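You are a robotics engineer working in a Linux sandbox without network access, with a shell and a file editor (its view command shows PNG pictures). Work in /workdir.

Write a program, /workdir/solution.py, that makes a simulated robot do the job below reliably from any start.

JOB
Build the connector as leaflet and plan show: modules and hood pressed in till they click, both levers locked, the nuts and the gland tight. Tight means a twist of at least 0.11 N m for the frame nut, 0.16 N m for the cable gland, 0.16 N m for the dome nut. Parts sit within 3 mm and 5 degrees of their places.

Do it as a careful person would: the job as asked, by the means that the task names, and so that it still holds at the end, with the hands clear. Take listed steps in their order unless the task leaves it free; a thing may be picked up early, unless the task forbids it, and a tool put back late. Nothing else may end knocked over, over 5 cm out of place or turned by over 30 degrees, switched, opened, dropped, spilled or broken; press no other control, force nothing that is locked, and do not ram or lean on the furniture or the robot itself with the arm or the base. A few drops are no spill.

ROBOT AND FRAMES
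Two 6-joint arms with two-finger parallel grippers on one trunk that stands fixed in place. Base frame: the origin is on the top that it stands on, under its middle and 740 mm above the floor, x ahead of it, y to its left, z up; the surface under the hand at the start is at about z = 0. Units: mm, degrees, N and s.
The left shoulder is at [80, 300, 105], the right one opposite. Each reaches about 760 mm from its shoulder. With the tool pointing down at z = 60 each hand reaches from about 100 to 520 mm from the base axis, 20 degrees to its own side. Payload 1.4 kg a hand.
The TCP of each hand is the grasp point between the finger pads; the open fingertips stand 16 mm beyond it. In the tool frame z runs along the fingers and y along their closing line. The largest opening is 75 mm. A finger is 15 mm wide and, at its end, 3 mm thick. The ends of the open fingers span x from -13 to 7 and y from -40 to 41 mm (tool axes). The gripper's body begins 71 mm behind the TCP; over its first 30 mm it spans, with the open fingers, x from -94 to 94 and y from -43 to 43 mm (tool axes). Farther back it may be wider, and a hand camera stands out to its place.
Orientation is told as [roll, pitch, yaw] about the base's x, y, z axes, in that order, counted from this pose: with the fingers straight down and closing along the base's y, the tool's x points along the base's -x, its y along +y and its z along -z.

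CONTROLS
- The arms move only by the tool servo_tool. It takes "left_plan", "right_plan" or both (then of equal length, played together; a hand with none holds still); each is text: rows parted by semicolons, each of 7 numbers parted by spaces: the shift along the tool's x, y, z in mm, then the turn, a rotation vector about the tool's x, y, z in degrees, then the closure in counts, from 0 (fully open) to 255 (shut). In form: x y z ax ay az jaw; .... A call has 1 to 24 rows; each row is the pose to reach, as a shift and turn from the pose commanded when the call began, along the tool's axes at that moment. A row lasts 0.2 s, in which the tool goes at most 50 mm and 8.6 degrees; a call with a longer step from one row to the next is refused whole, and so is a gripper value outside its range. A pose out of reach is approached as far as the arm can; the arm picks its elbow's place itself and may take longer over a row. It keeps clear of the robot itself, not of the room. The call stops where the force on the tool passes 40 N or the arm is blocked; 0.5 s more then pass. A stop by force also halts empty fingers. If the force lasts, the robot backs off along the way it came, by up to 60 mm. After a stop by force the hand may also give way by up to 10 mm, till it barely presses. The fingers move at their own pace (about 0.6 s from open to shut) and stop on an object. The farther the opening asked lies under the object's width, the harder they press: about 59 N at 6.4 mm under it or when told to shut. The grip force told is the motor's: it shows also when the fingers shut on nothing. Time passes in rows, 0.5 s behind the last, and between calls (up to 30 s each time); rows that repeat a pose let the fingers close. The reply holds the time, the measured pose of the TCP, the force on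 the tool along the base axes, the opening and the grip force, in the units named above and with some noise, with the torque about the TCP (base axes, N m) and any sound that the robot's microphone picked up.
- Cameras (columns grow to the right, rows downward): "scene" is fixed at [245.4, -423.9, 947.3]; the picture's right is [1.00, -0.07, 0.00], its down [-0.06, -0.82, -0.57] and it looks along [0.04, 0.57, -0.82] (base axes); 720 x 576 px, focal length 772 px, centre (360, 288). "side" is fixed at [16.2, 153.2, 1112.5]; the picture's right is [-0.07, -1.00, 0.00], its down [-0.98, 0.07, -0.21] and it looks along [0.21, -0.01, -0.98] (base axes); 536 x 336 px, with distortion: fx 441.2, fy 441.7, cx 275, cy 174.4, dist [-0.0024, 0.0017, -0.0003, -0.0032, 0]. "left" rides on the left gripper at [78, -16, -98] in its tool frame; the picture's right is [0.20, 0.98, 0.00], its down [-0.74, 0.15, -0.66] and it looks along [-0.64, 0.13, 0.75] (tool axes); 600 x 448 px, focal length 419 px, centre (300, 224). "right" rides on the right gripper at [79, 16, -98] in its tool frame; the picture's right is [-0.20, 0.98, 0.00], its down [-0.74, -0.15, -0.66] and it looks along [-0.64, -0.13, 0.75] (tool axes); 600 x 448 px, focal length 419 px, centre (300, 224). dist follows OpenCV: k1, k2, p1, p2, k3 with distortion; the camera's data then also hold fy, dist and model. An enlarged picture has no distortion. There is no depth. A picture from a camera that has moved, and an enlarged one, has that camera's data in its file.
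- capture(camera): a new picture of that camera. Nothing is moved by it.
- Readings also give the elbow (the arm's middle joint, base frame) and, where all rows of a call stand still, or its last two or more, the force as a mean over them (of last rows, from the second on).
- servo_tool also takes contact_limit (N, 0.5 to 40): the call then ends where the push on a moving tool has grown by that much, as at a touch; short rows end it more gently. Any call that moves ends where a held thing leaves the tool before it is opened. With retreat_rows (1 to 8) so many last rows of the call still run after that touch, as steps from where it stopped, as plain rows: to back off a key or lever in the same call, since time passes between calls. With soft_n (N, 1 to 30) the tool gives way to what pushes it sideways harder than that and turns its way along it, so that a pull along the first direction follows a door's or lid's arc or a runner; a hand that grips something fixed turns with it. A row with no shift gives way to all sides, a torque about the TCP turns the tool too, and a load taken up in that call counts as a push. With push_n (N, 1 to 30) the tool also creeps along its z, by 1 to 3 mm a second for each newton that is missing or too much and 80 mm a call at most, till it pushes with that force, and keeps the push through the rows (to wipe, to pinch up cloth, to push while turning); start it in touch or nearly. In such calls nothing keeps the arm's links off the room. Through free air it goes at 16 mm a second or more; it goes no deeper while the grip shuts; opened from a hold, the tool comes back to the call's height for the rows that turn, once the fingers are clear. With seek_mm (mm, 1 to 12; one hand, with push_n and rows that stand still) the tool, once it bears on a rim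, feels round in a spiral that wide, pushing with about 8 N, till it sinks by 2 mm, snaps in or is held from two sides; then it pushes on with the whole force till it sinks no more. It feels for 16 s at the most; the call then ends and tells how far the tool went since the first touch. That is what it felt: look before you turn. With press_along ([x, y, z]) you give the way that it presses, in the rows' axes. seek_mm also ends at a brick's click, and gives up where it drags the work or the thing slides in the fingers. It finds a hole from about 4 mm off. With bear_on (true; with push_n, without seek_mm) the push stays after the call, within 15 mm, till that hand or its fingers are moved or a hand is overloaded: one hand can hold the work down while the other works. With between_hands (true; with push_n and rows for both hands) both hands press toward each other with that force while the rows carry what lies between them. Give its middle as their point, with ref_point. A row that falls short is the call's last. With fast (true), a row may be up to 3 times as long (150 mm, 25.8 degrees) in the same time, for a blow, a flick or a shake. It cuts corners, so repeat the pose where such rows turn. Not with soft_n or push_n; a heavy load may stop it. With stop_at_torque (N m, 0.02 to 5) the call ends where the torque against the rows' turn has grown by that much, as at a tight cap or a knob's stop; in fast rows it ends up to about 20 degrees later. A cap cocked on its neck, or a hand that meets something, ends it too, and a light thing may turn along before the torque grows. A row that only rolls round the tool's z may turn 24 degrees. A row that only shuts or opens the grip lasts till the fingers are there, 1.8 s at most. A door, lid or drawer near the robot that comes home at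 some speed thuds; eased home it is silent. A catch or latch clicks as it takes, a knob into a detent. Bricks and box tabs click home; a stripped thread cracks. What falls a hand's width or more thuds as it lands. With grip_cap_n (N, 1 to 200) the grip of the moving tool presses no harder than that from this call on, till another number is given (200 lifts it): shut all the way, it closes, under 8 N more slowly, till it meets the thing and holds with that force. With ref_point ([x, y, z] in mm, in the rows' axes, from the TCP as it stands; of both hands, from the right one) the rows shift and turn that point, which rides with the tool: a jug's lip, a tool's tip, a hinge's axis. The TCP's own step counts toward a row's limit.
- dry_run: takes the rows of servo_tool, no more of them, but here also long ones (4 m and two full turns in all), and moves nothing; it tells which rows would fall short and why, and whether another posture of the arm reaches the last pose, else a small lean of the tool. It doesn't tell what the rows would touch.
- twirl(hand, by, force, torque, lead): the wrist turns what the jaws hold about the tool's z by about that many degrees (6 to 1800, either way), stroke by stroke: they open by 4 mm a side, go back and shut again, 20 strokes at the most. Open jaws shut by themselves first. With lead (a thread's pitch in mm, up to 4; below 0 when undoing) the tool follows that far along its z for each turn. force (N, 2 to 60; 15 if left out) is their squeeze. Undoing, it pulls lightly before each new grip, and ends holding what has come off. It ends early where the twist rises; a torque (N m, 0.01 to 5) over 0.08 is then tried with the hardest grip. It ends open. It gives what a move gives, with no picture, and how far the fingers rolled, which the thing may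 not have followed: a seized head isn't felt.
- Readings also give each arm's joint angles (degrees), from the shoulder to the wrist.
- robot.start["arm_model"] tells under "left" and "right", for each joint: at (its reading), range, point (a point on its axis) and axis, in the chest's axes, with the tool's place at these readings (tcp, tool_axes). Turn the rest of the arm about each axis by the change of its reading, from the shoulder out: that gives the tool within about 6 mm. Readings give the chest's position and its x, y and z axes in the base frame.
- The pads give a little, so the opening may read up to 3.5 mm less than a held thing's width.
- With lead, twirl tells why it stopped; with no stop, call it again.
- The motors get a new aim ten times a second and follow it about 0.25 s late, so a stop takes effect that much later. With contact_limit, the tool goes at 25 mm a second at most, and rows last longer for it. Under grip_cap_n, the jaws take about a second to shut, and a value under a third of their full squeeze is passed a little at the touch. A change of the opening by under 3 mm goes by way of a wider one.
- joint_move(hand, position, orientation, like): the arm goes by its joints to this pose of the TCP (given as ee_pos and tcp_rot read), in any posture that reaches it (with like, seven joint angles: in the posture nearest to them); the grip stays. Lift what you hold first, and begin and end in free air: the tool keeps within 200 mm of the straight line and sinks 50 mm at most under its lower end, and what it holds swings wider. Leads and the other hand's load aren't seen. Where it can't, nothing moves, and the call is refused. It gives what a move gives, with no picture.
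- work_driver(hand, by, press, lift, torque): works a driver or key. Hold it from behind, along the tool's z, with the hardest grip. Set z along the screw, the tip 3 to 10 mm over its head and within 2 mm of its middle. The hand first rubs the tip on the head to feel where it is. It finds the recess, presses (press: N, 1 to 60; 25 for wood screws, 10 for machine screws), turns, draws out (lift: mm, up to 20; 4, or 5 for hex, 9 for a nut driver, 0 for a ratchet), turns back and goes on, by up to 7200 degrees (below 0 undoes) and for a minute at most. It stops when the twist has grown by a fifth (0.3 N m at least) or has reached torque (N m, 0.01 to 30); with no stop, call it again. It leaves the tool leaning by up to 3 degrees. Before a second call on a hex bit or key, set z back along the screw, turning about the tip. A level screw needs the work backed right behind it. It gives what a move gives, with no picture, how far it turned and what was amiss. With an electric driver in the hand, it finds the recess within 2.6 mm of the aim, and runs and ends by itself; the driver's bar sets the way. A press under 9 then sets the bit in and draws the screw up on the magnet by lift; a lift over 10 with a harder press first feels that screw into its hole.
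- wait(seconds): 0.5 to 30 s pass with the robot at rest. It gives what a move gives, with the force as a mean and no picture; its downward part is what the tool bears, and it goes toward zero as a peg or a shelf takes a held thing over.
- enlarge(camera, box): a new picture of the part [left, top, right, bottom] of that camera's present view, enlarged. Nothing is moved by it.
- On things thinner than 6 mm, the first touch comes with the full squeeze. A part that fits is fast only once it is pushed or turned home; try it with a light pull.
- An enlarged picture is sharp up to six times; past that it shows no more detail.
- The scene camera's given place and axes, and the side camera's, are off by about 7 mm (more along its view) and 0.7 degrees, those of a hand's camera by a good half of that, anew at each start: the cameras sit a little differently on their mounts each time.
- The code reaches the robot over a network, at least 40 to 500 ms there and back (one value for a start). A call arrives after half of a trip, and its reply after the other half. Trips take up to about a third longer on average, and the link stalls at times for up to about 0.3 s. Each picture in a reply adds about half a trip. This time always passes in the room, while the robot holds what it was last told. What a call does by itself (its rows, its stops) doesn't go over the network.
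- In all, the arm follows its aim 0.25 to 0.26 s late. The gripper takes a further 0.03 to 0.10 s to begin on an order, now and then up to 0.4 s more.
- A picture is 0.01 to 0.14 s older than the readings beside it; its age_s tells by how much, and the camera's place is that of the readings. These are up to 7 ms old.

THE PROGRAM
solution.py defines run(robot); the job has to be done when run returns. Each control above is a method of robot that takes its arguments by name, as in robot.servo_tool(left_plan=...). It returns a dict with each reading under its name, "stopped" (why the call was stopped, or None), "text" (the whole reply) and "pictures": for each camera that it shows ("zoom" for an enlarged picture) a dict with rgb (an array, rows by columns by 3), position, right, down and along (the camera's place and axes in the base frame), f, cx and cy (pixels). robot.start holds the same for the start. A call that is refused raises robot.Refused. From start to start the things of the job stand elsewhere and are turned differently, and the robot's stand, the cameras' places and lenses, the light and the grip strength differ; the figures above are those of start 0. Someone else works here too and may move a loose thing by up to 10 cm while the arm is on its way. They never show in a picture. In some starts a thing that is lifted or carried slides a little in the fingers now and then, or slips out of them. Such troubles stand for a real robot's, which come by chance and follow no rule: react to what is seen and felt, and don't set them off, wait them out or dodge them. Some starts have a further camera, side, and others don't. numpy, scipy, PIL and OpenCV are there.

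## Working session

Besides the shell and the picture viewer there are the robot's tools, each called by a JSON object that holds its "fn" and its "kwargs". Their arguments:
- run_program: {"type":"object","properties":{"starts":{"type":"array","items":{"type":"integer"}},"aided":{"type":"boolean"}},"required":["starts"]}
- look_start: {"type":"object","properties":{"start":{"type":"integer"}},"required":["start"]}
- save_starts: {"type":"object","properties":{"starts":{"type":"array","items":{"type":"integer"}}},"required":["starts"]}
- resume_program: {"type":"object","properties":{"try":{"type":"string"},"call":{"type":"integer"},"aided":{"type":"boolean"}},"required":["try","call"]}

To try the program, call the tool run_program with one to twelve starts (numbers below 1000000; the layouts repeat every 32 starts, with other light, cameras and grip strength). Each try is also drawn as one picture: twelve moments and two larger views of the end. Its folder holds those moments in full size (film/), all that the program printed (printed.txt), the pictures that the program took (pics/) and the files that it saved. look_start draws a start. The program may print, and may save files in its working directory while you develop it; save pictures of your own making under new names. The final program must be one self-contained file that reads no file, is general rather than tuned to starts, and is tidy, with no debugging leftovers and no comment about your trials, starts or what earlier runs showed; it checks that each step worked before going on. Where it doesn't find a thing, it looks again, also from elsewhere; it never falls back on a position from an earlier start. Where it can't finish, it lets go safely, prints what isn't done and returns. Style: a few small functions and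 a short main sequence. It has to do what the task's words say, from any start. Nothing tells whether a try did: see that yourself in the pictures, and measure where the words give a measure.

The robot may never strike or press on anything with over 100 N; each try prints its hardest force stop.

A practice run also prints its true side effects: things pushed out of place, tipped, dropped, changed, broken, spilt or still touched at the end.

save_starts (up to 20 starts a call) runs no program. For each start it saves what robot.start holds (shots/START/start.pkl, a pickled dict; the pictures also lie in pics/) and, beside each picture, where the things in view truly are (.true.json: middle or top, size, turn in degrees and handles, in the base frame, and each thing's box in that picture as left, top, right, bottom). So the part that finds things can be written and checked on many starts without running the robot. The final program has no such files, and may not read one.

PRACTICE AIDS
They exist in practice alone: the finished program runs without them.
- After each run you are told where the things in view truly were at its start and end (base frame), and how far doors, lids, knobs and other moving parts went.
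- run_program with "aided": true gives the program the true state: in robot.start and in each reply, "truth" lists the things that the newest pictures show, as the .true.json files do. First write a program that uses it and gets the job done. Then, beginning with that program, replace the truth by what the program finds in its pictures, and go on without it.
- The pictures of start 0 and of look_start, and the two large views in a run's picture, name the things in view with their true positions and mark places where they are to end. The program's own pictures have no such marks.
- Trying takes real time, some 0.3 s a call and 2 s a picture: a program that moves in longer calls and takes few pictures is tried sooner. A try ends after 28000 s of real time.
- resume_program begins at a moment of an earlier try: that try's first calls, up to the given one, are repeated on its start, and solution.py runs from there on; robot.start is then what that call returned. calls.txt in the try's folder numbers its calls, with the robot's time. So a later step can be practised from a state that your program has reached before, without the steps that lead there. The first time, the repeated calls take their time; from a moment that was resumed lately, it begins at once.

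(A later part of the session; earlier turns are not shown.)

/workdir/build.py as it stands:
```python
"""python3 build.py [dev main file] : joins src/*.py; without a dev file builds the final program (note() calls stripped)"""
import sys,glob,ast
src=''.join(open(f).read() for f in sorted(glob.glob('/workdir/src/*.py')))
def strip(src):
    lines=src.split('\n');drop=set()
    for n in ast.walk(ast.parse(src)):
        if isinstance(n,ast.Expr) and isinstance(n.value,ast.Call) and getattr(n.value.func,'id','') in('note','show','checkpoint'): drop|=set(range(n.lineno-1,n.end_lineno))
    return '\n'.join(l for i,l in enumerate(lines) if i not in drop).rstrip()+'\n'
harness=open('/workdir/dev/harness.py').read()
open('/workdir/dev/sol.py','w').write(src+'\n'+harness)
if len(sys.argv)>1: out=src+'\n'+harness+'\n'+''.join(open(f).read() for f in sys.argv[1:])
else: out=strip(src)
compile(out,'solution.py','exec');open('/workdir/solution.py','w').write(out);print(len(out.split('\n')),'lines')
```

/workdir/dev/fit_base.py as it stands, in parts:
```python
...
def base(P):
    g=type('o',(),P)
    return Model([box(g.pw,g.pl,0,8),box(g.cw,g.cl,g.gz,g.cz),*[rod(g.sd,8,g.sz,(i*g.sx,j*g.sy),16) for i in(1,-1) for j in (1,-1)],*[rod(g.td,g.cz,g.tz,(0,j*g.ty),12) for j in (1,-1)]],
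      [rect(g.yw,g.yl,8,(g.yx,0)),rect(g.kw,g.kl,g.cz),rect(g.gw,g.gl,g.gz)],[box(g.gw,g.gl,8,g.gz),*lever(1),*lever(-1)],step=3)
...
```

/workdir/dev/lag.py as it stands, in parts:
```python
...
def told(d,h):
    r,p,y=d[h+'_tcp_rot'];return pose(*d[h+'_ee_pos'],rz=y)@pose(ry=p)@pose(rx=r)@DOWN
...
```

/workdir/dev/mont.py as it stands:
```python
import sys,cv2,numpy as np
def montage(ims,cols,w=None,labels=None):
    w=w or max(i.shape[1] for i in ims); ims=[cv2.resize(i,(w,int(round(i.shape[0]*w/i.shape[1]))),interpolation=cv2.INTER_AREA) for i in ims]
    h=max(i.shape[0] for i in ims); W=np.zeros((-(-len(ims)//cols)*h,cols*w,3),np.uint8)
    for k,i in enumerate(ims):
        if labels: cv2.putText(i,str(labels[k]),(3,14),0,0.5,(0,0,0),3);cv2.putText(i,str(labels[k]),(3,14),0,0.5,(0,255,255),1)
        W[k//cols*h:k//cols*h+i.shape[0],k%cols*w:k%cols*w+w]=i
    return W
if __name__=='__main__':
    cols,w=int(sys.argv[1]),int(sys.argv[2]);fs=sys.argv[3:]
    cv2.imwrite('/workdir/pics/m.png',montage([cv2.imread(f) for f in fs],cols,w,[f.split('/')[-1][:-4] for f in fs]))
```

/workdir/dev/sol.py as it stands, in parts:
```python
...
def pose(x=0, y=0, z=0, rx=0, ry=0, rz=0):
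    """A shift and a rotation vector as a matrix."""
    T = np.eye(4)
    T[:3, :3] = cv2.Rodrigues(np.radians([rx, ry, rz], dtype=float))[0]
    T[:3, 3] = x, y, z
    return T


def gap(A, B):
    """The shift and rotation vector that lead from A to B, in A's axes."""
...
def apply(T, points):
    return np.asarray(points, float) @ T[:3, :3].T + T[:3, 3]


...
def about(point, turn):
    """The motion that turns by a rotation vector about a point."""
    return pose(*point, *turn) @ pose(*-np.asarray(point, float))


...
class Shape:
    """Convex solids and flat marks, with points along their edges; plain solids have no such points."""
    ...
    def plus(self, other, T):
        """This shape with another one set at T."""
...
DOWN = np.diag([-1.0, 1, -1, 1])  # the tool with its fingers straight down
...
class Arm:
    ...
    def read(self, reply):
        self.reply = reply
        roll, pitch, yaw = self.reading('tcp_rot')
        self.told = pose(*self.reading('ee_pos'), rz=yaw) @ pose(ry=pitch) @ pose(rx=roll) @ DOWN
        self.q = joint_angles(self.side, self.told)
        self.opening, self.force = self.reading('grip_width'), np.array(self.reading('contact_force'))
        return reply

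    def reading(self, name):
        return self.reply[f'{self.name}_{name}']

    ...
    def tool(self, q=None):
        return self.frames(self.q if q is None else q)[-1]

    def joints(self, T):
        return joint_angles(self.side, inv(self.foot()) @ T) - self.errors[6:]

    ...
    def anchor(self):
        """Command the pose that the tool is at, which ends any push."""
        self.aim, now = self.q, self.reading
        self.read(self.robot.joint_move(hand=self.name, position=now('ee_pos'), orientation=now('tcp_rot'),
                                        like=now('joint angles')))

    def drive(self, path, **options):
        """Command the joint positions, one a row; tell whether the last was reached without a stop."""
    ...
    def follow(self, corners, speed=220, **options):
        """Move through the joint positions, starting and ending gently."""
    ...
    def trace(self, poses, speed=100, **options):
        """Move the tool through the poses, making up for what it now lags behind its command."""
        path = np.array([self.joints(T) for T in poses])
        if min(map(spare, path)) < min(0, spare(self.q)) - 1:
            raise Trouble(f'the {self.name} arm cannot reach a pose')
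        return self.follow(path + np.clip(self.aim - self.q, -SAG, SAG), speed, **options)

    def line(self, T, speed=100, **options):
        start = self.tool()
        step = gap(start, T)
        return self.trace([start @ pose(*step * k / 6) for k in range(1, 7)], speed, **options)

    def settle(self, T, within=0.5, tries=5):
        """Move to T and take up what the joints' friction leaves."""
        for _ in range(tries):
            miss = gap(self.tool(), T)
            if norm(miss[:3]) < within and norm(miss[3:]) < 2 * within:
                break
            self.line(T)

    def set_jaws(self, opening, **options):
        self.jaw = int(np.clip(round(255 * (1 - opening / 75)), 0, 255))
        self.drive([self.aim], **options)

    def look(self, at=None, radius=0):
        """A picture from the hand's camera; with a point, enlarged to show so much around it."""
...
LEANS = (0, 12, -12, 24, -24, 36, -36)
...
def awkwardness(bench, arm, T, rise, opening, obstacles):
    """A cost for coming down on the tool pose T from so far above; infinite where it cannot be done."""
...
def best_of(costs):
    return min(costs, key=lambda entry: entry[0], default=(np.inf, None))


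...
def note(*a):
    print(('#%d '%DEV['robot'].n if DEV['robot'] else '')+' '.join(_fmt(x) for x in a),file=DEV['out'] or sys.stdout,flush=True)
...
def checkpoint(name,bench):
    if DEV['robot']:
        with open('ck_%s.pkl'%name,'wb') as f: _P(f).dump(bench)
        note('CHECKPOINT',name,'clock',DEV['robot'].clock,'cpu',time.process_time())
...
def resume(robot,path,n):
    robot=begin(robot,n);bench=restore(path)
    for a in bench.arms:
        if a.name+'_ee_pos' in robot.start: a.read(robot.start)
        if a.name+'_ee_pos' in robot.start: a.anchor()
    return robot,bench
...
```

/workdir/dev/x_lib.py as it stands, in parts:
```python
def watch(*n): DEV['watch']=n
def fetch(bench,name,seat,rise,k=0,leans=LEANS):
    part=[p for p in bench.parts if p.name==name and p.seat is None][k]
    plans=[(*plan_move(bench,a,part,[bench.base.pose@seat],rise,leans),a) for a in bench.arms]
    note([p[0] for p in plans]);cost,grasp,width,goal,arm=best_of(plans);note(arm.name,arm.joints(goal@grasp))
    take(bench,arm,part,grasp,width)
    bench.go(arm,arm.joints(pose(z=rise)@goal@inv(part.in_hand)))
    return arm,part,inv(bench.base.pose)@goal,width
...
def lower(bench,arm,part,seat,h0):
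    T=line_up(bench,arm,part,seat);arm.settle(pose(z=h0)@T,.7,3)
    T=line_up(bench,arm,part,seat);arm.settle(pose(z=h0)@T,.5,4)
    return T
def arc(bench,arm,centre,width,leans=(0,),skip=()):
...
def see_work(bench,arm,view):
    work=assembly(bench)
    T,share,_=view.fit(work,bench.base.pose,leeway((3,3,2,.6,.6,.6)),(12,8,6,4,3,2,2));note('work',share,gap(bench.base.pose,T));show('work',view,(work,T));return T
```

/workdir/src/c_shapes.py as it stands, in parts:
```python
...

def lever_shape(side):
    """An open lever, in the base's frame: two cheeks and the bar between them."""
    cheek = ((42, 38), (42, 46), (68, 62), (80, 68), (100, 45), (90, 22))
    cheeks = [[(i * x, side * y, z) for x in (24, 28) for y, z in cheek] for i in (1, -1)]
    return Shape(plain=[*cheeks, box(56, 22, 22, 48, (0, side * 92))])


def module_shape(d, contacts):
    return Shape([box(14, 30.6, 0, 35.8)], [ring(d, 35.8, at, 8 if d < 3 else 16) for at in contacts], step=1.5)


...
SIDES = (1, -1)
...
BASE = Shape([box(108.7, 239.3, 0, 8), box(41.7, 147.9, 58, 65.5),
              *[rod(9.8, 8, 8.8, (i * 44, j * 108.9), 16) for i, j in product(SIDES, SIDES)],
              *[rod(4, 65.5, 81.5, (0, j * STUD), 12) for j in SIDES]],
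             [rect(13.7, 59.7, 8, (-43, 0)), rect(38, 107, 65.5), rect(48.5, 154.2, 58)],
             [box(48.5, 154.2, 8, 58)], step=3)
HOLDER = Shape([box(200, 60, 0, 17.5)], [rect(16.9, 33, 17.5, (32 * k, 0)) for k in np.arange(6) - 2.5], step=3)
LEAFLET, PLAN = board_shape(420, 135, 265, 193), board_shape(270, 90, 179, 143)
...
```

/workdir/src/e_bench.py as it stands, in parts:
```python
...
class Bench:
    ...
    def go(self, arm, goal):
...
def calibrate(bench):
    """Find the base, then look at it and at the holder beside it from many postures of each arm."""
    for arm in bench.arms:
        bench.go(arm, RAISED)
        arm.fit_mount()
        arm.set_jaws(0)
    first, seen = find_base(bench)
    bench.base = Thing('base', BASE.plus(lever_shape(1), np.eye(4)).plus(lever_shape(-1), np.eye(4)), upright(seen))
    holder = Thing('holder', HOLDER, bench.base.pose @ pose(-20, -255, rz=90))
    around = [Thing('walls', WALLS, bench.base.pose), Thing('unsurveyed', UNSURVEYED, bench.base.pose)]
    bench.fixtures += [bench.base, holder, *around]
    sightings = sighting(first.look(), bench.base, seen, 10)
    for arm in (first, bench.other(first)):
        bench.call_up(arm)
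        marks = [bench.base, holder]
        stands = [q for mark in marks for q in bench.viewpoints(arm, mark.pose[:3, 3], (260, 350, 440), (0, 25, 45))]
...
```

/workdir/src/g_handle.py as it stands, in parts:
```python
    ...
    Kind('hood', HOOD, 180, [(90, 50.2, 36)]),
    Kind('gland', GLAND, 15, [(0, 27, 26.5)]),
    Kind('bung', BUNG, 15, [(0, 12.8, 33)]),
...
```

View /workdir/pics/m.png

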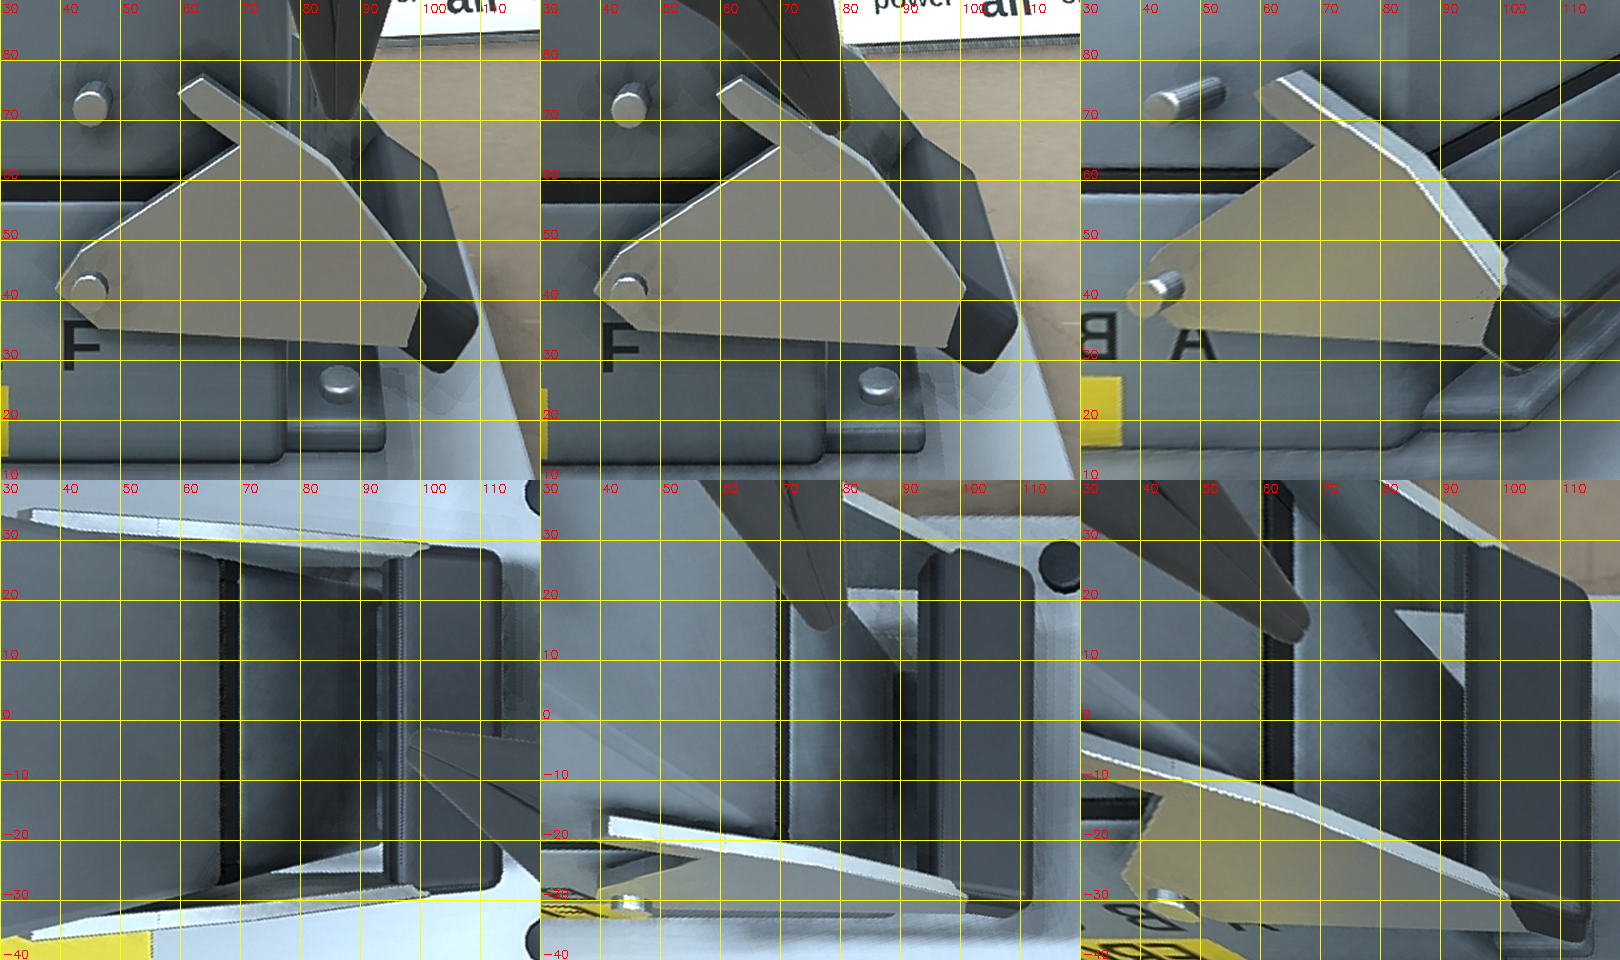

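```bash
cd /workdir && python3 - <<'E'
s=open('src/c_shapes.py').read()
a=s.index('def lever_shape');b=s.index('def module_shape')
s=s[:a]+'''def lever_shape():
    """The open lever at the base's left end, in the base's frame: two cheeks with hooks, and the bar."""
    plate = ((39.3, 42), (46, 35.5), (97.7, 32), (101, 42), (84.5, 62.5), (70, 65.7), (43.5, 48))
    hook = ((70, 65.7), (59.7, 74.3), (63.5, 77), (84.5, 62.5))
    bar = ((103.5, 27.5), (110, 36.5), (96, 46.5), (89.5, 37.5))
    cheeks = [[(i * x, y, z) for x in (28, 30) for y, z in outline] for i in SIDES for outline in (plate, hook)]
    return Shape([*cheeks, [(29 * i, y, z) for i in SIDES for y, z in bar]])


def lever_pose(side, raised):
    return pose(rz=90 - 90 * side) @ about((0, 45, 42), (raised, 0, 0))


'''+s[b:]
s=s.replace("HOLDER = Shape","LEVER = lever_shape()\nHOLDER = Shape")
open('src/c_shapes.py','w').write(s)
s=open('src/e_bench.py').read()
s=s.replace("BASE.plus(lever_shape(1), np.eye(4)).plus(lever_shape(-1), np.eye(4))","BASE.plus(LEVER, lever_pose(1, 0)).plus(LEVER, lever_pose(-1, 0))")
open('src/e_bench.py','w').write(s)
E
cat > dev/m_x.py <<'E'
def run(robot):
    robot,bench=resume(robot,'/workdir/runs/029_start2/ck_hooded.pkl',485)
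    try:
        arm=bench.arms[0];watch('lock');bench.base.shape=BASE.plus(LEVER,lever_pose(1,0)).plus(LEVER,lever_pose(-1,0))
        for side in (1,-1):
            obstacles=bench.obstacles();plans=[]
            for lean,turn in product((15,25,35,45),(0,180)):
                G=pose(rz=90-90*side)@pose(rx=-lean)@pose(rz=90+turn)@DOWN@pose(z=-8)
                at=lambda a,G=G:bench.base.pose@pose(*apply(lever_pose(side,a),(0,99,37)))@G
                plans.append((sum(awkwardness(bench,arm,at(a),30,72,obstacles) for a in (0,35)),lean,turn,at))
            note([p[:3] for p in plans]);at=best_of(plans)[3]
            arm.set_jaws(75);bench.go(arm,arm.joints(at(0)@pose(z=-50)));v=arm.look();W=see_work(bench,arm,v);D=W@inv(bench.base.pose)
            arm.settle(D@at(0)@pose(z=-30),1.5);arm.settle(D@at(0),1);arm.set_jaws(0);arm.anchor()
            D=arm.tool()@inv(at(0))
            for a in (8,16,22,27,31,35,39,43,47,52,58):
                arm.follow([arm.joints(D@at(a))],40)
                if norm(arm.force)>25 or arm.sounds and a>40: break
            arm.anchor();arm.set_jaws(75);arm.line(arm.tool()@pose(z=-50));bench.base.shape=BASE.plus(LEVER,lever_pose(1,35)).plus(LEVER,lever_pose(-1,35*(side<0)));see_work(bench,arm,arm.look())
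        checkpoint('locked',bench)
    except Exception: traceback.print_exc(file=sys.stdout)
E
python3 build.py dev/x_lib.py dev/m_x.py
```

```text
1007 lines
```

{"fn": "resume_program", "kwargs": {"try": "029_start2", "call": 485, "aided": true}}

```text
start 2: the program ran to its end; ended at 967 s after 50 calls; force stops 0; side effects: none; picture: runs/030_start2/film.png
truly, at the start (base frame, mm): module frame middle [154.0, 510.0, 11.0], turned -153.0 degrees; sealing bung middle [360.0, -59.0, 20.0], turned 168.0 degrees; frame nut middle [150.0, 201.0, 13.0], turned -148.0 degrees; frame nut middle [262.0, 372.0, 13.0], turned -77.0 degrees; power module middle [189.0, 132.0, 18.0], turned 57.0 degrees; air module middle [346.0, 340.0, 18.0], turned 125.0 degrees; signal module middle [466.0, -124.0, 18.0], turned -35.0 degrees; signal module middle [343.0, -200.0, 18.0], turned -15.0 degrees; air module middle [371.0, -112.0, 18.0], turned -104.0 degrees; power module middle [381.0, 228.0, 18.0], turned -90.0 degrees; connector hood middle [363.0, 460.0, 33.0], turned -97.0 degrees; cable gland middle [428.0, 298.0, 16.0], turned 140.0 degrees; dome nut middle [139.0, 35.0, 11.0], turned -68.0 degrees; left locking lever middle [283.0, 279.0, 41.0], turned to 35.0 degrees (shut 0.0, open 35.0); leaflet middle [582.0, 404.0, 133.0], turned -95.0 degrees; right locking lever middle [283.0, 101.0, 41.0], turned to 35.0 degrees (shut 0.0, open 35.0)
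truly, at the end (base frame, mm): sealing bung middle [360.0, -59.0, 20.0], turned 168.0 degrees; signal module middle [466.0, -124.0, 18.0], turned -35.0 degrees; signal module middle [343.0, -200.0, 18.0], turned -15.0 degrees; air module middle [371.0, -112.0, 18.0], turned -104.0 degrees; power module middle [381.0, 228.0, 18.0], turned -90.0 degrees; connector hood middle [283.0, 190.0, 91.0], turned 90.0 degrees; cable gland middle [428.0, 298.0, 16.0], turned 140.0 degrees; dome nut middle [139.0, 35.0, 11.0], turned -68.0 degrees; right locking lever middle [283.0, 105.0, 60.0], turned to 8.9 degrees (shut 0.0, open 35.0); module holder middle [263.0, -65.0, 9.0], turned -90.0 degrees; left locking lever middle [283.0, 272.0, 66.0], turned to -0.0 degrees (shut 0.0, open 35.0); module plan middle [595.0, -15.0, 89.0], turned -82.0 degrees; leaflet middle [582.0, 404.0, 133.0], turned -95.0 degrees
truly, parts that move: left locking lever turns from 0 (shut) to 35 (open) degrees: 35 at the start, 0 to 35 on the way, -0 at the end; right locking lever turns from 0 (shut) to 35 (open) degrees: 35 at the start, 8.9 to 35 on the way, 8.9 at the end
```

```bash
cd /workdir && cut -c1-290 runs/030_start2/dbg.txt ; cd runs/030_start2; python3 ../../dev/mont.py 4 450 s*work.jpg
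```

```text
#487 [(np.float64(2.9006184302845037), 15, 0), (np.float64(inf), 15, 180), (np.float64(2.943184427581762), 25, 0), (np.float64(3.2544935508755324), 25, 180), (np.float64(3.022391319451084), 35, 0), (np.float64(3.777521448992699), 35, 180), (np.float64(3.1808287039067196), 45, 0), (inf, 45,
#488 drive 1 {} [284.0 188.2 143.5] [0.50 -0.10 -0.80] 74.40 {'T': [(283, 279, 41, 35.0), (283, 101, 41, 35.0)]}
#489 drive 24 {} [283.7 289.0 191.0] [3.00 -0.90 3.60] 74.40 {'T': [(283, 279, 41, 35.0), (283, 101, 41, 35.0)]}
#490 drive 7 {} [282.0 303.5 92.1] [0.00 -0.10 0.10] 74.40 {'T': [(283, 279, 41, 35.0), (283, 101, 41, 35.0)]}
#491 work 0.71 [-0.27 1.65 0.81 -0.36 0.28 0.41]
#492 drive 2 {} [278.7 299.3 70.9] [-3.80 -0.90 -0.70] 74.40 {'T': [(283, 279, 41, 35.0), (283, 101, 41, 35.0)]}
#493 drive 1 {} [280.3 299.8 70.2] [-3.80 -0.90 -1.60] 74.40 {'T': [(283, 279, 41, 35.0), (283, 101, 41, 35.0)]}
#494 drive 2 {} [281.7 294.0 44.3] [0.00 1.00 1.90] 74.40 {'T': [(283, 279, 41, 35.0), (283, 101, 41, 35.0)]}
#495 drive 1 {} [280.4 291.0 42.6] [-2.20 -0.40 -0.20] 74.40 {'T': [(283, 279, 41, 35.0), (283, 101, 41, 35.0)]}
#496 drive 1 {} [280.5 290.8 42.2] [0.60 2.50 -0.30] 59.50 {'T': [(283, 279, 41, 35.0), (283, 101, 41, 35.0)]}
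#498 drive 1 {} [280.0 290.7 42.6] [-6.60 -2.10 -6.90] 59.50 {'T': [(283, 279, 41, 34.9), (283, 101, 41, 35.0)]}
#499 drive 1 {} [280.0 292.0 46.1] [-1.30 -2.40 -9.30] 59.30 {'T': [(283, 279, 43, 31.6), (283, 101, 41, 35.0)]}
#500 drive 1 {} [280.1 291.7 50.7] [-3.00 -2.60 -8.90] 59.30 {'T': [(283, 279, 47, 26.8), (283, 101, 41, 35.0)]}
#501 drive 1 {} [280.1 291.1 54.7] [-3.20 -3.20 -9.80] 59.30 {'T': [(283, 278, 50, 22.8), (283, 101, 41, 35.0)]}
#502 drive 1 {} [280.1 290.7 57.8] [-4.00 -3.10 -11.1] 59.30 {'T': [(283, 278, 52, 20.0), (283, 101, 41, 35.0)]}
#503 drive 1 {} [280.2 289.6 59.9] [-2.00 -1.40 -10.3] 59.40 {'T': [(283, 277, 54, 17.8), (283, 101, 41, 35.0)]}
#504 drive 1 {} [280.3 288.4 62.6] [-1.50 -0.80 -10.1] 59.40 {'T': [(283, 277, 56, 15.1), (283, 101, 41, 35.0)]}
#505 drive 1 {} [280.5 288.2 64.4] [-3.10 -1.50 -11.6] 59.40 {'T': [(283, 276, 57, 13.2), (283, 101, 41, 35.0)]}
#506 drive 1 {} [280.5 287.1 67.6] [-1.00 -1.00 -10.5] 59.40 {'T': [(283, 275, 59, 10.1), (283, 101, 41, 35.0)]}
#507 drive 1 {} [280.7 284.8 72.3] [-2.80 1.30 -9.00] 59.60 {'T': [(283, 274, 63, 4.8), (283, 101, 41, 35.0)]}
#508 drive 1 {} [280.7 282.4 76.7] [-4.00 1.90 -8.00] 59.60 {'heard': 'click', 'T': [(283, 272, 66, 0.0), (283, 101, 41, 35.0)]}
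#510 drive 1 {} [281.2 283.6 76.2] [0.10 1.20 -0.40] 75.00 {'T': [(283, 272, 66, -0.0), (283, 101, 41, 35.0)]}
#511 drive 3 {} [281.4 292.1 124.1] [0.00 -0.70 -0.60] 75.00 {'T': [(283, 272, 66, -0.0), (283, 101, 41, 35.0)]}
#512 work 0.76 [-1.30 1.54 1.45 -0.06 0.74 0.28]
#512 [(np.float64(3.8090376598739963), 15, 0), (inf, 15, 180), (np.float64(inf), 25, 0), (inf, 25, 180), (inf, 35, 0), (inf, 35, 180), (inf, 45, 0), (inf, 45, 180)]
#513 drive 1 {} [281.6 292.1 124.0] [-0.30 -0.40 0.00] 75.00 {'T': [(283, 272, 66, -0.0), (283, 101, 41, 35.0)]}
#514 drive 24 {} [292.1 92.4 171.2] [1.70 -0.90 1.90] 75.00 {'T': [(283, 101, 41, 35.0), (283, 272, 66, -0.0)]}
#515 drive 5 {} [281.4 68.2 95.1] [1.40 -2.30 1.60] 75.00 {'T': [(283, 101, 41, 35.0), (283, 272, 66, -0.0)]}
#516 work 0.37 [0.22 2.28 0.54 0.24 0.53 -0.16]
#517 drive 2 {} [282.1 75.5 74.8] [-0.20 -0.60 1.40] 75.00 {'T': [(283, 101, 41, 35.0), (283, 272, 66, -0.0)]}
#518 drive 2 {} [282.4 84.2 45.5] [-0.30 -1.00 2.00] 75.00 {'T': [(283, 101, 41, 35.0), (283, 272, 66, -0.0)]}
#519 drive 1 {} [282.8 84.9 43.5] [0.00 0.20 0.50] 59.20 {'T': [(283, 101, 41, 35.0), (283, 272, 66, -0.0)]}
#521 drive 1 {} [282.5 84.7 44.0] [-2.10 5.20 -5.10] 59.20 {'T': [(283, 101, 41, 35.0), (283, 272, 66, -0.0)]}
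#522 drive 1 {} [282.6 84.5 46.3] [-2.50 4.40 -7.00] 59.20 {'T': [(283, 101, 42, 33.0), (283, 272, 66, -0.0)]}
#523 drive 1 {} [282.5 84.2 49.4] [1.10 -2.10 -7.40] 59.50 {'T': [(283, 101, 44, 30.3), (283, 272, 66, -0.0)]}
#524 drive 1 {} [283.2 85.1 50.7] [-2.10 2.20 -9.30] 59.50 {'T': [(283, 101, 45, 28.8), (283, 272, 66, -0.0)]}
#525 drive 1 {} [283.4 85.4 52.9] [-2.70 1.50 -9.00] 59.50 {'T': [(283, 101, 47, 26.8), (283, 272, 66, -0.0)]}
#526 drive 1 {} [283.4 85.4 55.2] [-2.60 2.50 -9.70] 59.50 {'T': [(283, 102, 49, 24.5), (283, 272, 66, -0.0)]}
#527 drive 1 {} [283.6 86.0 57.6] [-2.70 1.80 -8.70] 59.40 {'T': [(283, 102, 50, 22.2), (283, 272, 66, -0.0)]}
#528 drive 1 {} [283.3 86.6 60.8] [-3.30 1.80 -10.1] 59.60 {'T': [(283, 102, 53, 18.9), (283, 272, 66, -0.0)]}
#529 drive 1 {} [283.8 87.6 64.3] [-1.90 -0.40 -8.30] 59.60 {'T': [(283, 103, 56, 15.3), (283, 272, 66, -0.0)]}
#530 drive 1 {} [283.8 88.4 67.3] [-0.60 -3.20 -8.60] 59.60 {'T': [(283, 104, 58, 12.5), (283, 272, 66, -0.0)]}
#531 drive 1 {} [283.7 90.3 70.2] [-5.80 3.90 -10.6] 59.60 {'T': [(283, 105, 60, 8.9), (283, 272, 66, -0.0)]}
#533 drive 1 {} [283.2 89.2 69.4] [0.70 -2.00 0.40] 75.20 {'T': [(283, 105, 60, 8.9), (283, 272, 66, -0.0)]}
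#534 drive 3 {} [284.6 80.5 119.4] [-1.60 3.50 -1.40] 75.20 {'T': [(283, 105, 60, 8.9), (283, 272, 66, -0.0)]}
#535 work 0.56 [-1.48 0.31 0.50 -0.32 0.69 0.14]
#535 CHECKPOINT locked clock 966.70 cpu 7.69
```

View /workdir/pics/m.png

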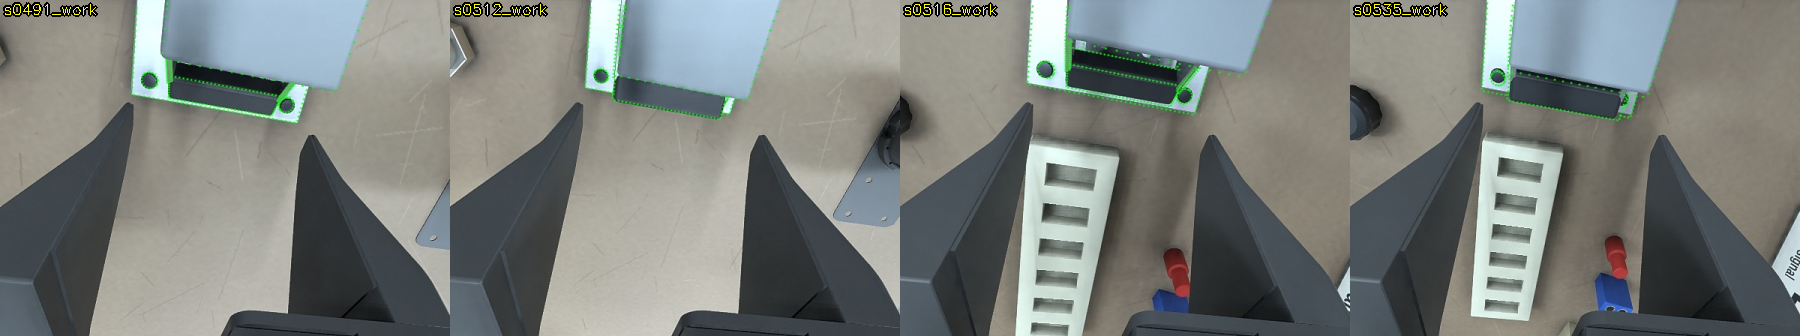

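```bash
cd /workdir && sed -i "s/Kind('gland', GLAND, 15, \[(0, 27, 26.5)\])/Kind('gland', GLAND, 15, [(0, 27, 28)])/" src/g_handle.py && cat > dev/m_x.py <<'E'
def run(robot):
    robot,bench=resume(robot,'/workdir/runs/030_start2/ck_locked.pkl',531)
    try:
        arm=bench.arms[0];watch('right lock');arm.jaw=255
        T=arm.tool();arm.line(pose(0,22,34)@T,40,contact_limit=20)
        arm.anchor();arm.set_jaws(75);arm.line(arm.tool()@pose(z=-50));watch('gland')
        arm,part,seat,width=fetch(bench,'gland',pose(0,0,118),22)
        T=lower(bench,arm,part,seat,10)
        bench.tmp=(arm,part,seat,width,T);checkpoint('gland',bench)
        arm.line(pose(z=-5)@T,20);note('z',gap(T@part.in_hand,arm.tool()@part.in_hand))
        arm.anchor();arm.drive([arm.aim]*3,push_n=6,seek_mm=4,press_along=(-arm.told[2,:3]).tolist());note('z',gap(T@part.in_hand,arm.tool()@part.in_hand))
        checkpoint('gland2',bench)
    except Exception: traceback.print_exc(file=sys.stdout)
E
python3 build.py dev/x_lib.py dev/m_x.py
```

```text
1000 lines
```

{"fn": "resume_program", "kwargs": {"try": "030_start2", "call": 531, "aided": true}}

```text
start 2: the program ran to its end; ended at 1024 s after 33 calls; force stops 0; side effects: conn gland is still touched; picture: runs/031_start2/film.png
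truly, at the start (base frame, mm): module frame middle [154.0, 510.0, 11.0], turned -153.0 degrees; sealing bung middle [360.0, -59.0, 20.0], turned 168.0 degrees; frame nut middle [150.0, 201.0, 13.0], turned -148.0 degrees; frame nut middle [262.0, 372.0, 13.0], turned -77.0 degrees; power module middle [189.0, 132.0, 18.0], turned 57.0 degrees; air module middle [346.0, 340.0, 18.0], turned 125.0 degrees; signal module middle [466.0, -124.0, 18.0], turned -35.0 degrees; signal module middle [343.0, -200.0, 18.0], turned -15.0 degrees; air module middle [371.0, -112.0, 18.0], turned -104.0 degrees; power module middle [381.0, 228.0, 18.0], turned -90.0 degrees; connector hood middle [363.0, 460.0, 33.0], turned -97.0 degrees; cable gland middle [428.0, 298.0, 16.0], turned 140.0 degrees; dome nut middle [139.0, 35.0, 11.0], turned -68.0 degrees; left locking lever middle [283.0, 279.0, 41.0], turned to 35.0 degrees (shut 0.0, open 35.0); leaflet middle [582.0, 404.0, 133.0], turned -95.0 degrees; right locking lever middle [283.0, 101.0, 41.0], turned to 35.0 degrees (shut 0.0, open 35.0)
truly, at the end (base frame, mm): sealing bung middle [360.0, -59.0, 20.0], turned 168.0 degrees; air module middle [283.0, 165.0, 78.0], turned 90.0 degrees; signal module middle [466.0, -124.0, 18.0], turned -35.0 degrees; signal module middle [343.0, -200.0, 18.0], turned -15.0 degrees; air module middle [371.0, -112.0, 18.0], turned -104.0 degrees; power module middle [381.0, 228.0, 18.0], turned -90.0 degrees; connector hood middle [283.0, 190.0, 91.0], turned 90.0 degrees; cable gland middle [283.0, 190.0, 135.0], turned 121.0 degrees; dome nut middle [139.0, 35.0, 11.0], turned -68.0 degrees; right locking lever middle [283.0, 108.0, 66.0], turned to 0.0 degrees (shut 0.0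, open 35.0); left locking lever middle [283.0, 272.0, 66.0], turned to -0.0 degrees (shut 0.0, open 35.0); module holder middle [263.0, -65.0, 9.0], turned -90.0 degrees; leaflet middle [582.0, 404.0, 133.0], turned -95.0 degrees; module plan middle [595.0, -15.0, 89.0], turned -82.0 degrees
truly, parts that move: left locking lever turns from 0 (shut) to 35 (open) degrees: 35 at the start, 0 to 35 on the way, -0 at the end; right locking lever turns from 0 (shut) to 35 (open) degrees: 35 at the start, -0 to 35 on the way, 0 at the end
```

```bash
cd /workdir && cut -c1-290 runs/031_start2/dbg.txt | grep -v "'T': \[\]}"; cd runs/031_start2; python3 ../../dev/mont.py 3 500 s*.jpg
```

```text
#534 drive 8 {'contact_limit': 20} [284.0 93.8 79.6] [-2.60 -3.10 -13.2] 59.40 {'heard': 'click', 'T': [(283, 108, 66, -0.0)]}
#536 drive 1 {} [283.5 92.6 78.1] [0.00 -0.10 -0.70] 75.00 {'T': [(283, 108, 66, 0.0)]}
#537 drive 3 {} [285.7 85.7 129.5] [-2.80 2.80 -2.00] 75.00 {'T': [(283, 108, 66, 0.0)]}
#537 [np.float64(2.163547701649593), inf]
#537 left [27.7 -7.42 104.3 69.9 90.1 -4.08]
#540 part gland 0.64 [2.25 -3.71 -0.30 -0.18 0.40 0.56]
#548 grasp miss [-0.24 0.47 0.37 0.22 0.04 0.10] [0.70 -0.30 0.60]
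#549 gripped 31.10 27 [1.24 -0.35 1.00 0.41 0.75 0.11] [1.20 -0.20 -0.10]
#550 drive 3 {} [425.2 301.0 75.3] [-5.90 -0.70 -3.50] 31.10 {'T': [(422, 301, 56, 124, 3)]}
#551 drive 9 {} [282.2 188.3 176.4] [2.50 -1.20 2.60] 31.10 {'T': [(278, 191, 157, 119, 2)]}
#552 load gland 0.47 [1.47 -0.07 0.45 0.63 -0.75 -0.05] 31.10
#552 work 0.51 [0.47 -2.24 0.65 0.10 0.23 0.23] part is at [1.85 2.32 21.8 0.80 -0.87 -0.20]
#553 drive 1 {} [284.6 188.1 163.2] [4.70 -2.10 1.60] 31.00 {'T': [(281, 191, 143, 119, 2)]}
#554 drive 1 {} [284.5 187.6 164.5] [0.20 0.20 0.40] 31.00 {'T': [(281, 190, 144, 119, 1)]}
#555 drive 1 {} [284.6 188.5 164.9] [0.20 -0.90 -0.10] 31.00 {'T': [(281, 191, 145, 119, 1)]}
#556 load gland 0.51 [0.40 0.00 0.26 -0.16 -0.21 -0.06] 31.00
#556 work 0.48 [0.76 -2.24 0.47 -0.03 0.24 0.29] part is at [-0.04 -0.12 10.6 -0.07 -0.17 0.02]
#557 drive 1 {} [284.6 188.5 164.9] [1.10 -0.30 -0.90] 31.00 {'T': [(281, 191, 145, 119, 1)]}
#558 drive 1 {} [284.3 188.5 163.7] [2.20 -2.50 2.40] 31.00 {'T': [(281, 191, 144, 119, 1)]}
#559 drive 1 {} [284.4 189.0 164.1] [-1.20 -1.00 -0.80] 31.00 {'T': [(281, 191, 144, 119, 1)]}
#560 drive 1 {} [284.3 188.9 164.6] [1.80 -1.80 2.00] 31.00 {'T': [(281, 191, 144, 119, 1)]}
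#560 CHECKPOINT gland clock 1003.30 cpu 10.54
#561 drive 6 {} [286.0 188.0 155.2] [1.10 -0.80 5.40] 31.00 {'T': [(283, 190, 135, 120, 0)]}
#561 z [-1.90 -0.87 0.86 -0.22 0.82 0.09]
#563 drive 3 {'push_n': 6, 'seek_mm': 4, 'press_along': [0.2823414568428764, -0.02845924252296307, 0.9588917422018303]} [285.4 186.2 152.8] [0.30 1.60 9.30] 30.90 {'the left tool went since the first touch': [-0.1, -0.1, -2.2], 'T': [(283, 190, 135, 121, 0)]}
#564 z [-2.93 -0.24 -1.08 -1.28 1.77 0.39]
#564 CHECKPOINT gland2 clock 1024.10 cpu 10.60
```

View /workdir/pics/m.png

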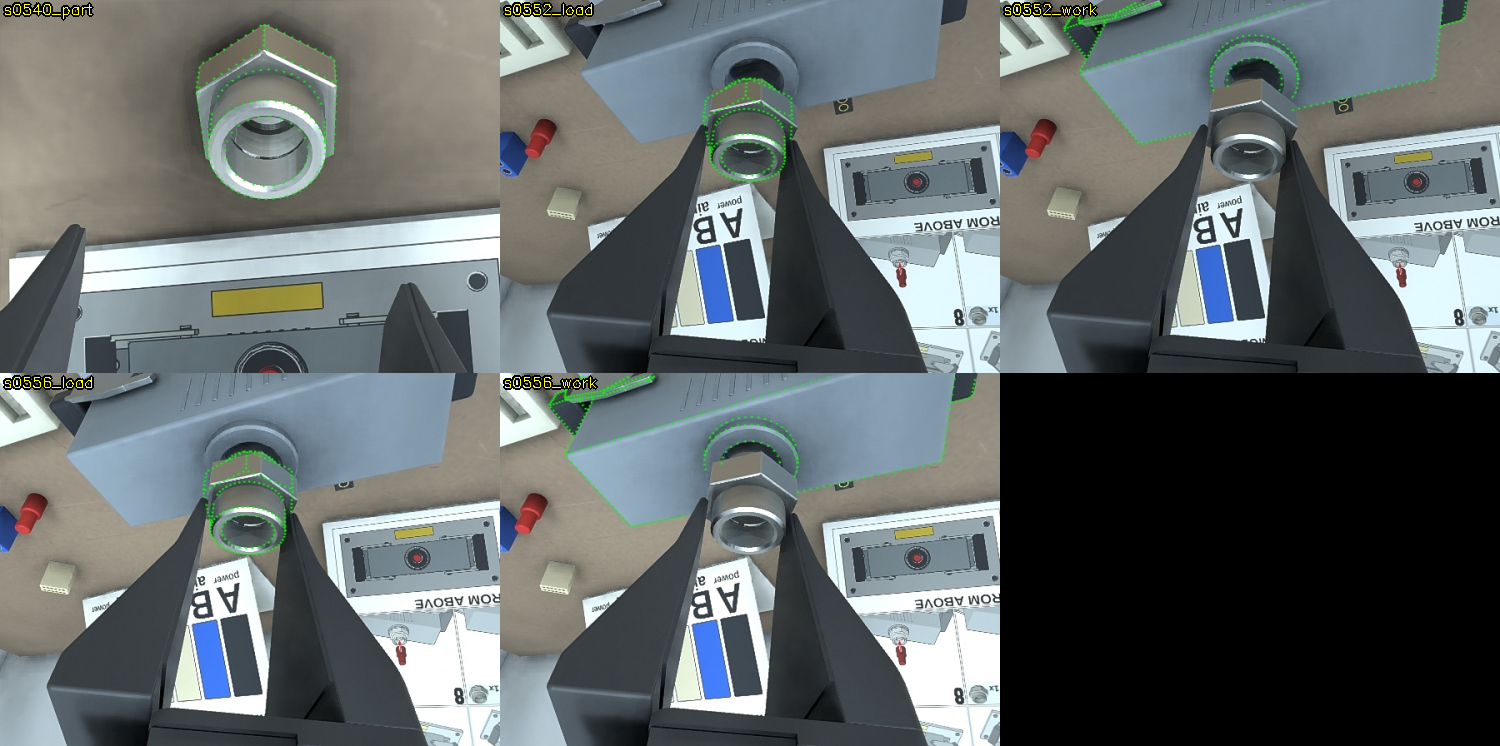

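```bash
cd /workdir && cat >> dev/x_lib.py <<'E'
def strokes(bench,arm,poses,width,count,torque,sink=1.5,stops=3):
    for k in range(count):
        arm.set_jaws(width+16)
        i=int(np.argmin([norm(gap(arm.tool(),T)) for T in poses]))
        arm.trace(poses[i::-1]);arm.settle(poses[0],.8,2)
        arm.set_jaws(0);note('grip',arm.opening,gap(arm.tool(),poses[0]))
        i=short=0
        while i<len(poses)-2:
            T0=arm.tool();ok=arm.trace([pose(z=-sink)@T for T in poses[i+1:]],stop_at_torque=torque)
            by=norm(gap(T0,arm.tool())[3:]);note('stroke',k,by,ok)
            if ok: break
            short=short+1 if by<15 else 0
            if short==stops-1: return
            i=int(np.argmin([norm(gap(arm.tool(),T)[3:]) for T in poses]))
def overtwist(arm,centre,steps):
    T0=arm.tool();tot=0
    for d in steps:
        tot+=d;arm.follow([arm.joints(about(centre,(0,0,-tot))@T0)])
        note('   cmd',tot,'hand',norm(gap(T0,arm.tool())[3:]),'Tz',arm.reading('ft_torque')[2])
E
cat > dev/m_x.py <<'E'
def run(robot):
    robot,bench=resume(robot,'/workdir/runs/031_start2/ck_gland2.pkl',564)
    try:
        arm,part,seat,width,T=bench.tmp;watch('gland');arm.load=None;part.seat=pose(z=115);part.pose=bench.base.pose@part.seat
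        arm.set_jaws(48);arm.line(pose(z=15)@arm.tool());v=arm.look();W=see_work(bench,arm,v);c=apply(W,(0,0,147));note(c)
        poses=arc(bench,arm,c,32,LEANS,skip=[part]);bench.go(arm,arm.joints(pose(z=15)@poses[0]));arm.settle(pose(z=10)@poses[0],1.5);arm.line(poses[0])
        note(*[arm.joints(T) for T in poses[::5]])
        strokes(bench,arm,poses,32,12,.25,sink=2.5);checkpoint('gland3',bench)
        overtwist(arm,c,[6]*12)
    except Exception: traceback.print_exc(file=sys.stdout)
E
python3 build.py dev/x_lib.py dev/m_x.py
```

```text
1016 lines
```

{"fn": "resume_program", "kwargs": {"try": "031_start2", "call": 564, "aided": true}}

```text
start 2: the program ran to its end; ended at 1153 s after 70 calls; force stops 0; side effects: conn gland is still touched; picture: runs/032_start2/film.png
truly, at the start (base frame, mm): module frame middle [154.0, 510.0, 11.0], turned -153.0 degrees; sealing bung middle [360.0, -59.0, 20.0], turned 168.0 degrees; frame nut middle [150.0, 201.0, 13.0], turned -148.0 degrees; frame nut middle [262.0, 372.0, 13.0], turned -77.0 degrees; power module middle [189.0, 132.0, 18.0], turned 57.0 degrees; air module middle [346.0, 340.0, 18.0], turned 125.0 degrees; signal module middle [466.0, -124.0, 18.0], turned -35.0 degrees; signal module middle [343.0, -200.0, 18.0], turned -15.0 degrees; air module middle [371.0, -112.0, 18.0], turned -104.0 degrees; power module middle [381.0, 228.0, 18.0], turned -90.0 degrees; connector hood middle [363.0, 460.0, 33.0], turned -97.0 degrees; cable gland middle [428.0, 298.0, 16.0], turned 140.0 degrees; dome nut middle [139.0, 35.0, 11.0], turned -68.0 degrees; left locking lever middle [283.0, 279.0, 41.0], turned to 35.0 degrees (shut 0.0, open 35.0); leaflet middle [582.0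, 404.0, 133.0], turned -95.0 degrees; right locking lever middle [283.0, 101.0, 41.0], turned to 35.0 degrees (shut 0.0, open 35.0)
truly, at the end (base frame, mm): sealing bung middle [360.0, -59.0, 20.0], turned 168.0 degrees; signal module middle [466.0, -124.0, 18.0], turned -35.0 degrees; signal module middle [343.0, -200.0, 18.0], turned -15.0 degrees; air module middle [371.0, -112.0, 18.0], turned -104.0 degrees; power module middle [381.0, 228.0, 18.0], turned -90.0 degrees; connector hood middle [283.0, 190.0, 91.0], turned 90.0 degrees; cable gland middle [283.0, 190.0, 131.0], turned 119.0 degrees; dome nut middle [139.0, 35.0, 11.0], turned -68.0 degrees; left locking lever middle [283.0, 272.0, 66.0], turned to -0.0 degrees (shut 0.0, open 35.0); right locking lever middle [283.0, 108.0, 66.0], turned to 0.0 degrees (shut 0.0, open 35.0); module holder middle [263.0, -65.0, 9.0], turned -90.0 degrees; leaflet middle [582.0, 404.0, 133.0], turned -95.0 degrees; module plan middle [595.0, -15.0, 89.0], turned -82.0 degrees
truly, parts that move: left locking lever turns from 0 (shut) to 35 (open) degrees: 35 at the start, -0 to 35 on the way, -0 at the end; right locking lever turns from 0 (shut) to 35 (open) degrees: 35 at the start, -0 to 35 on the way, 0 at the end
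```

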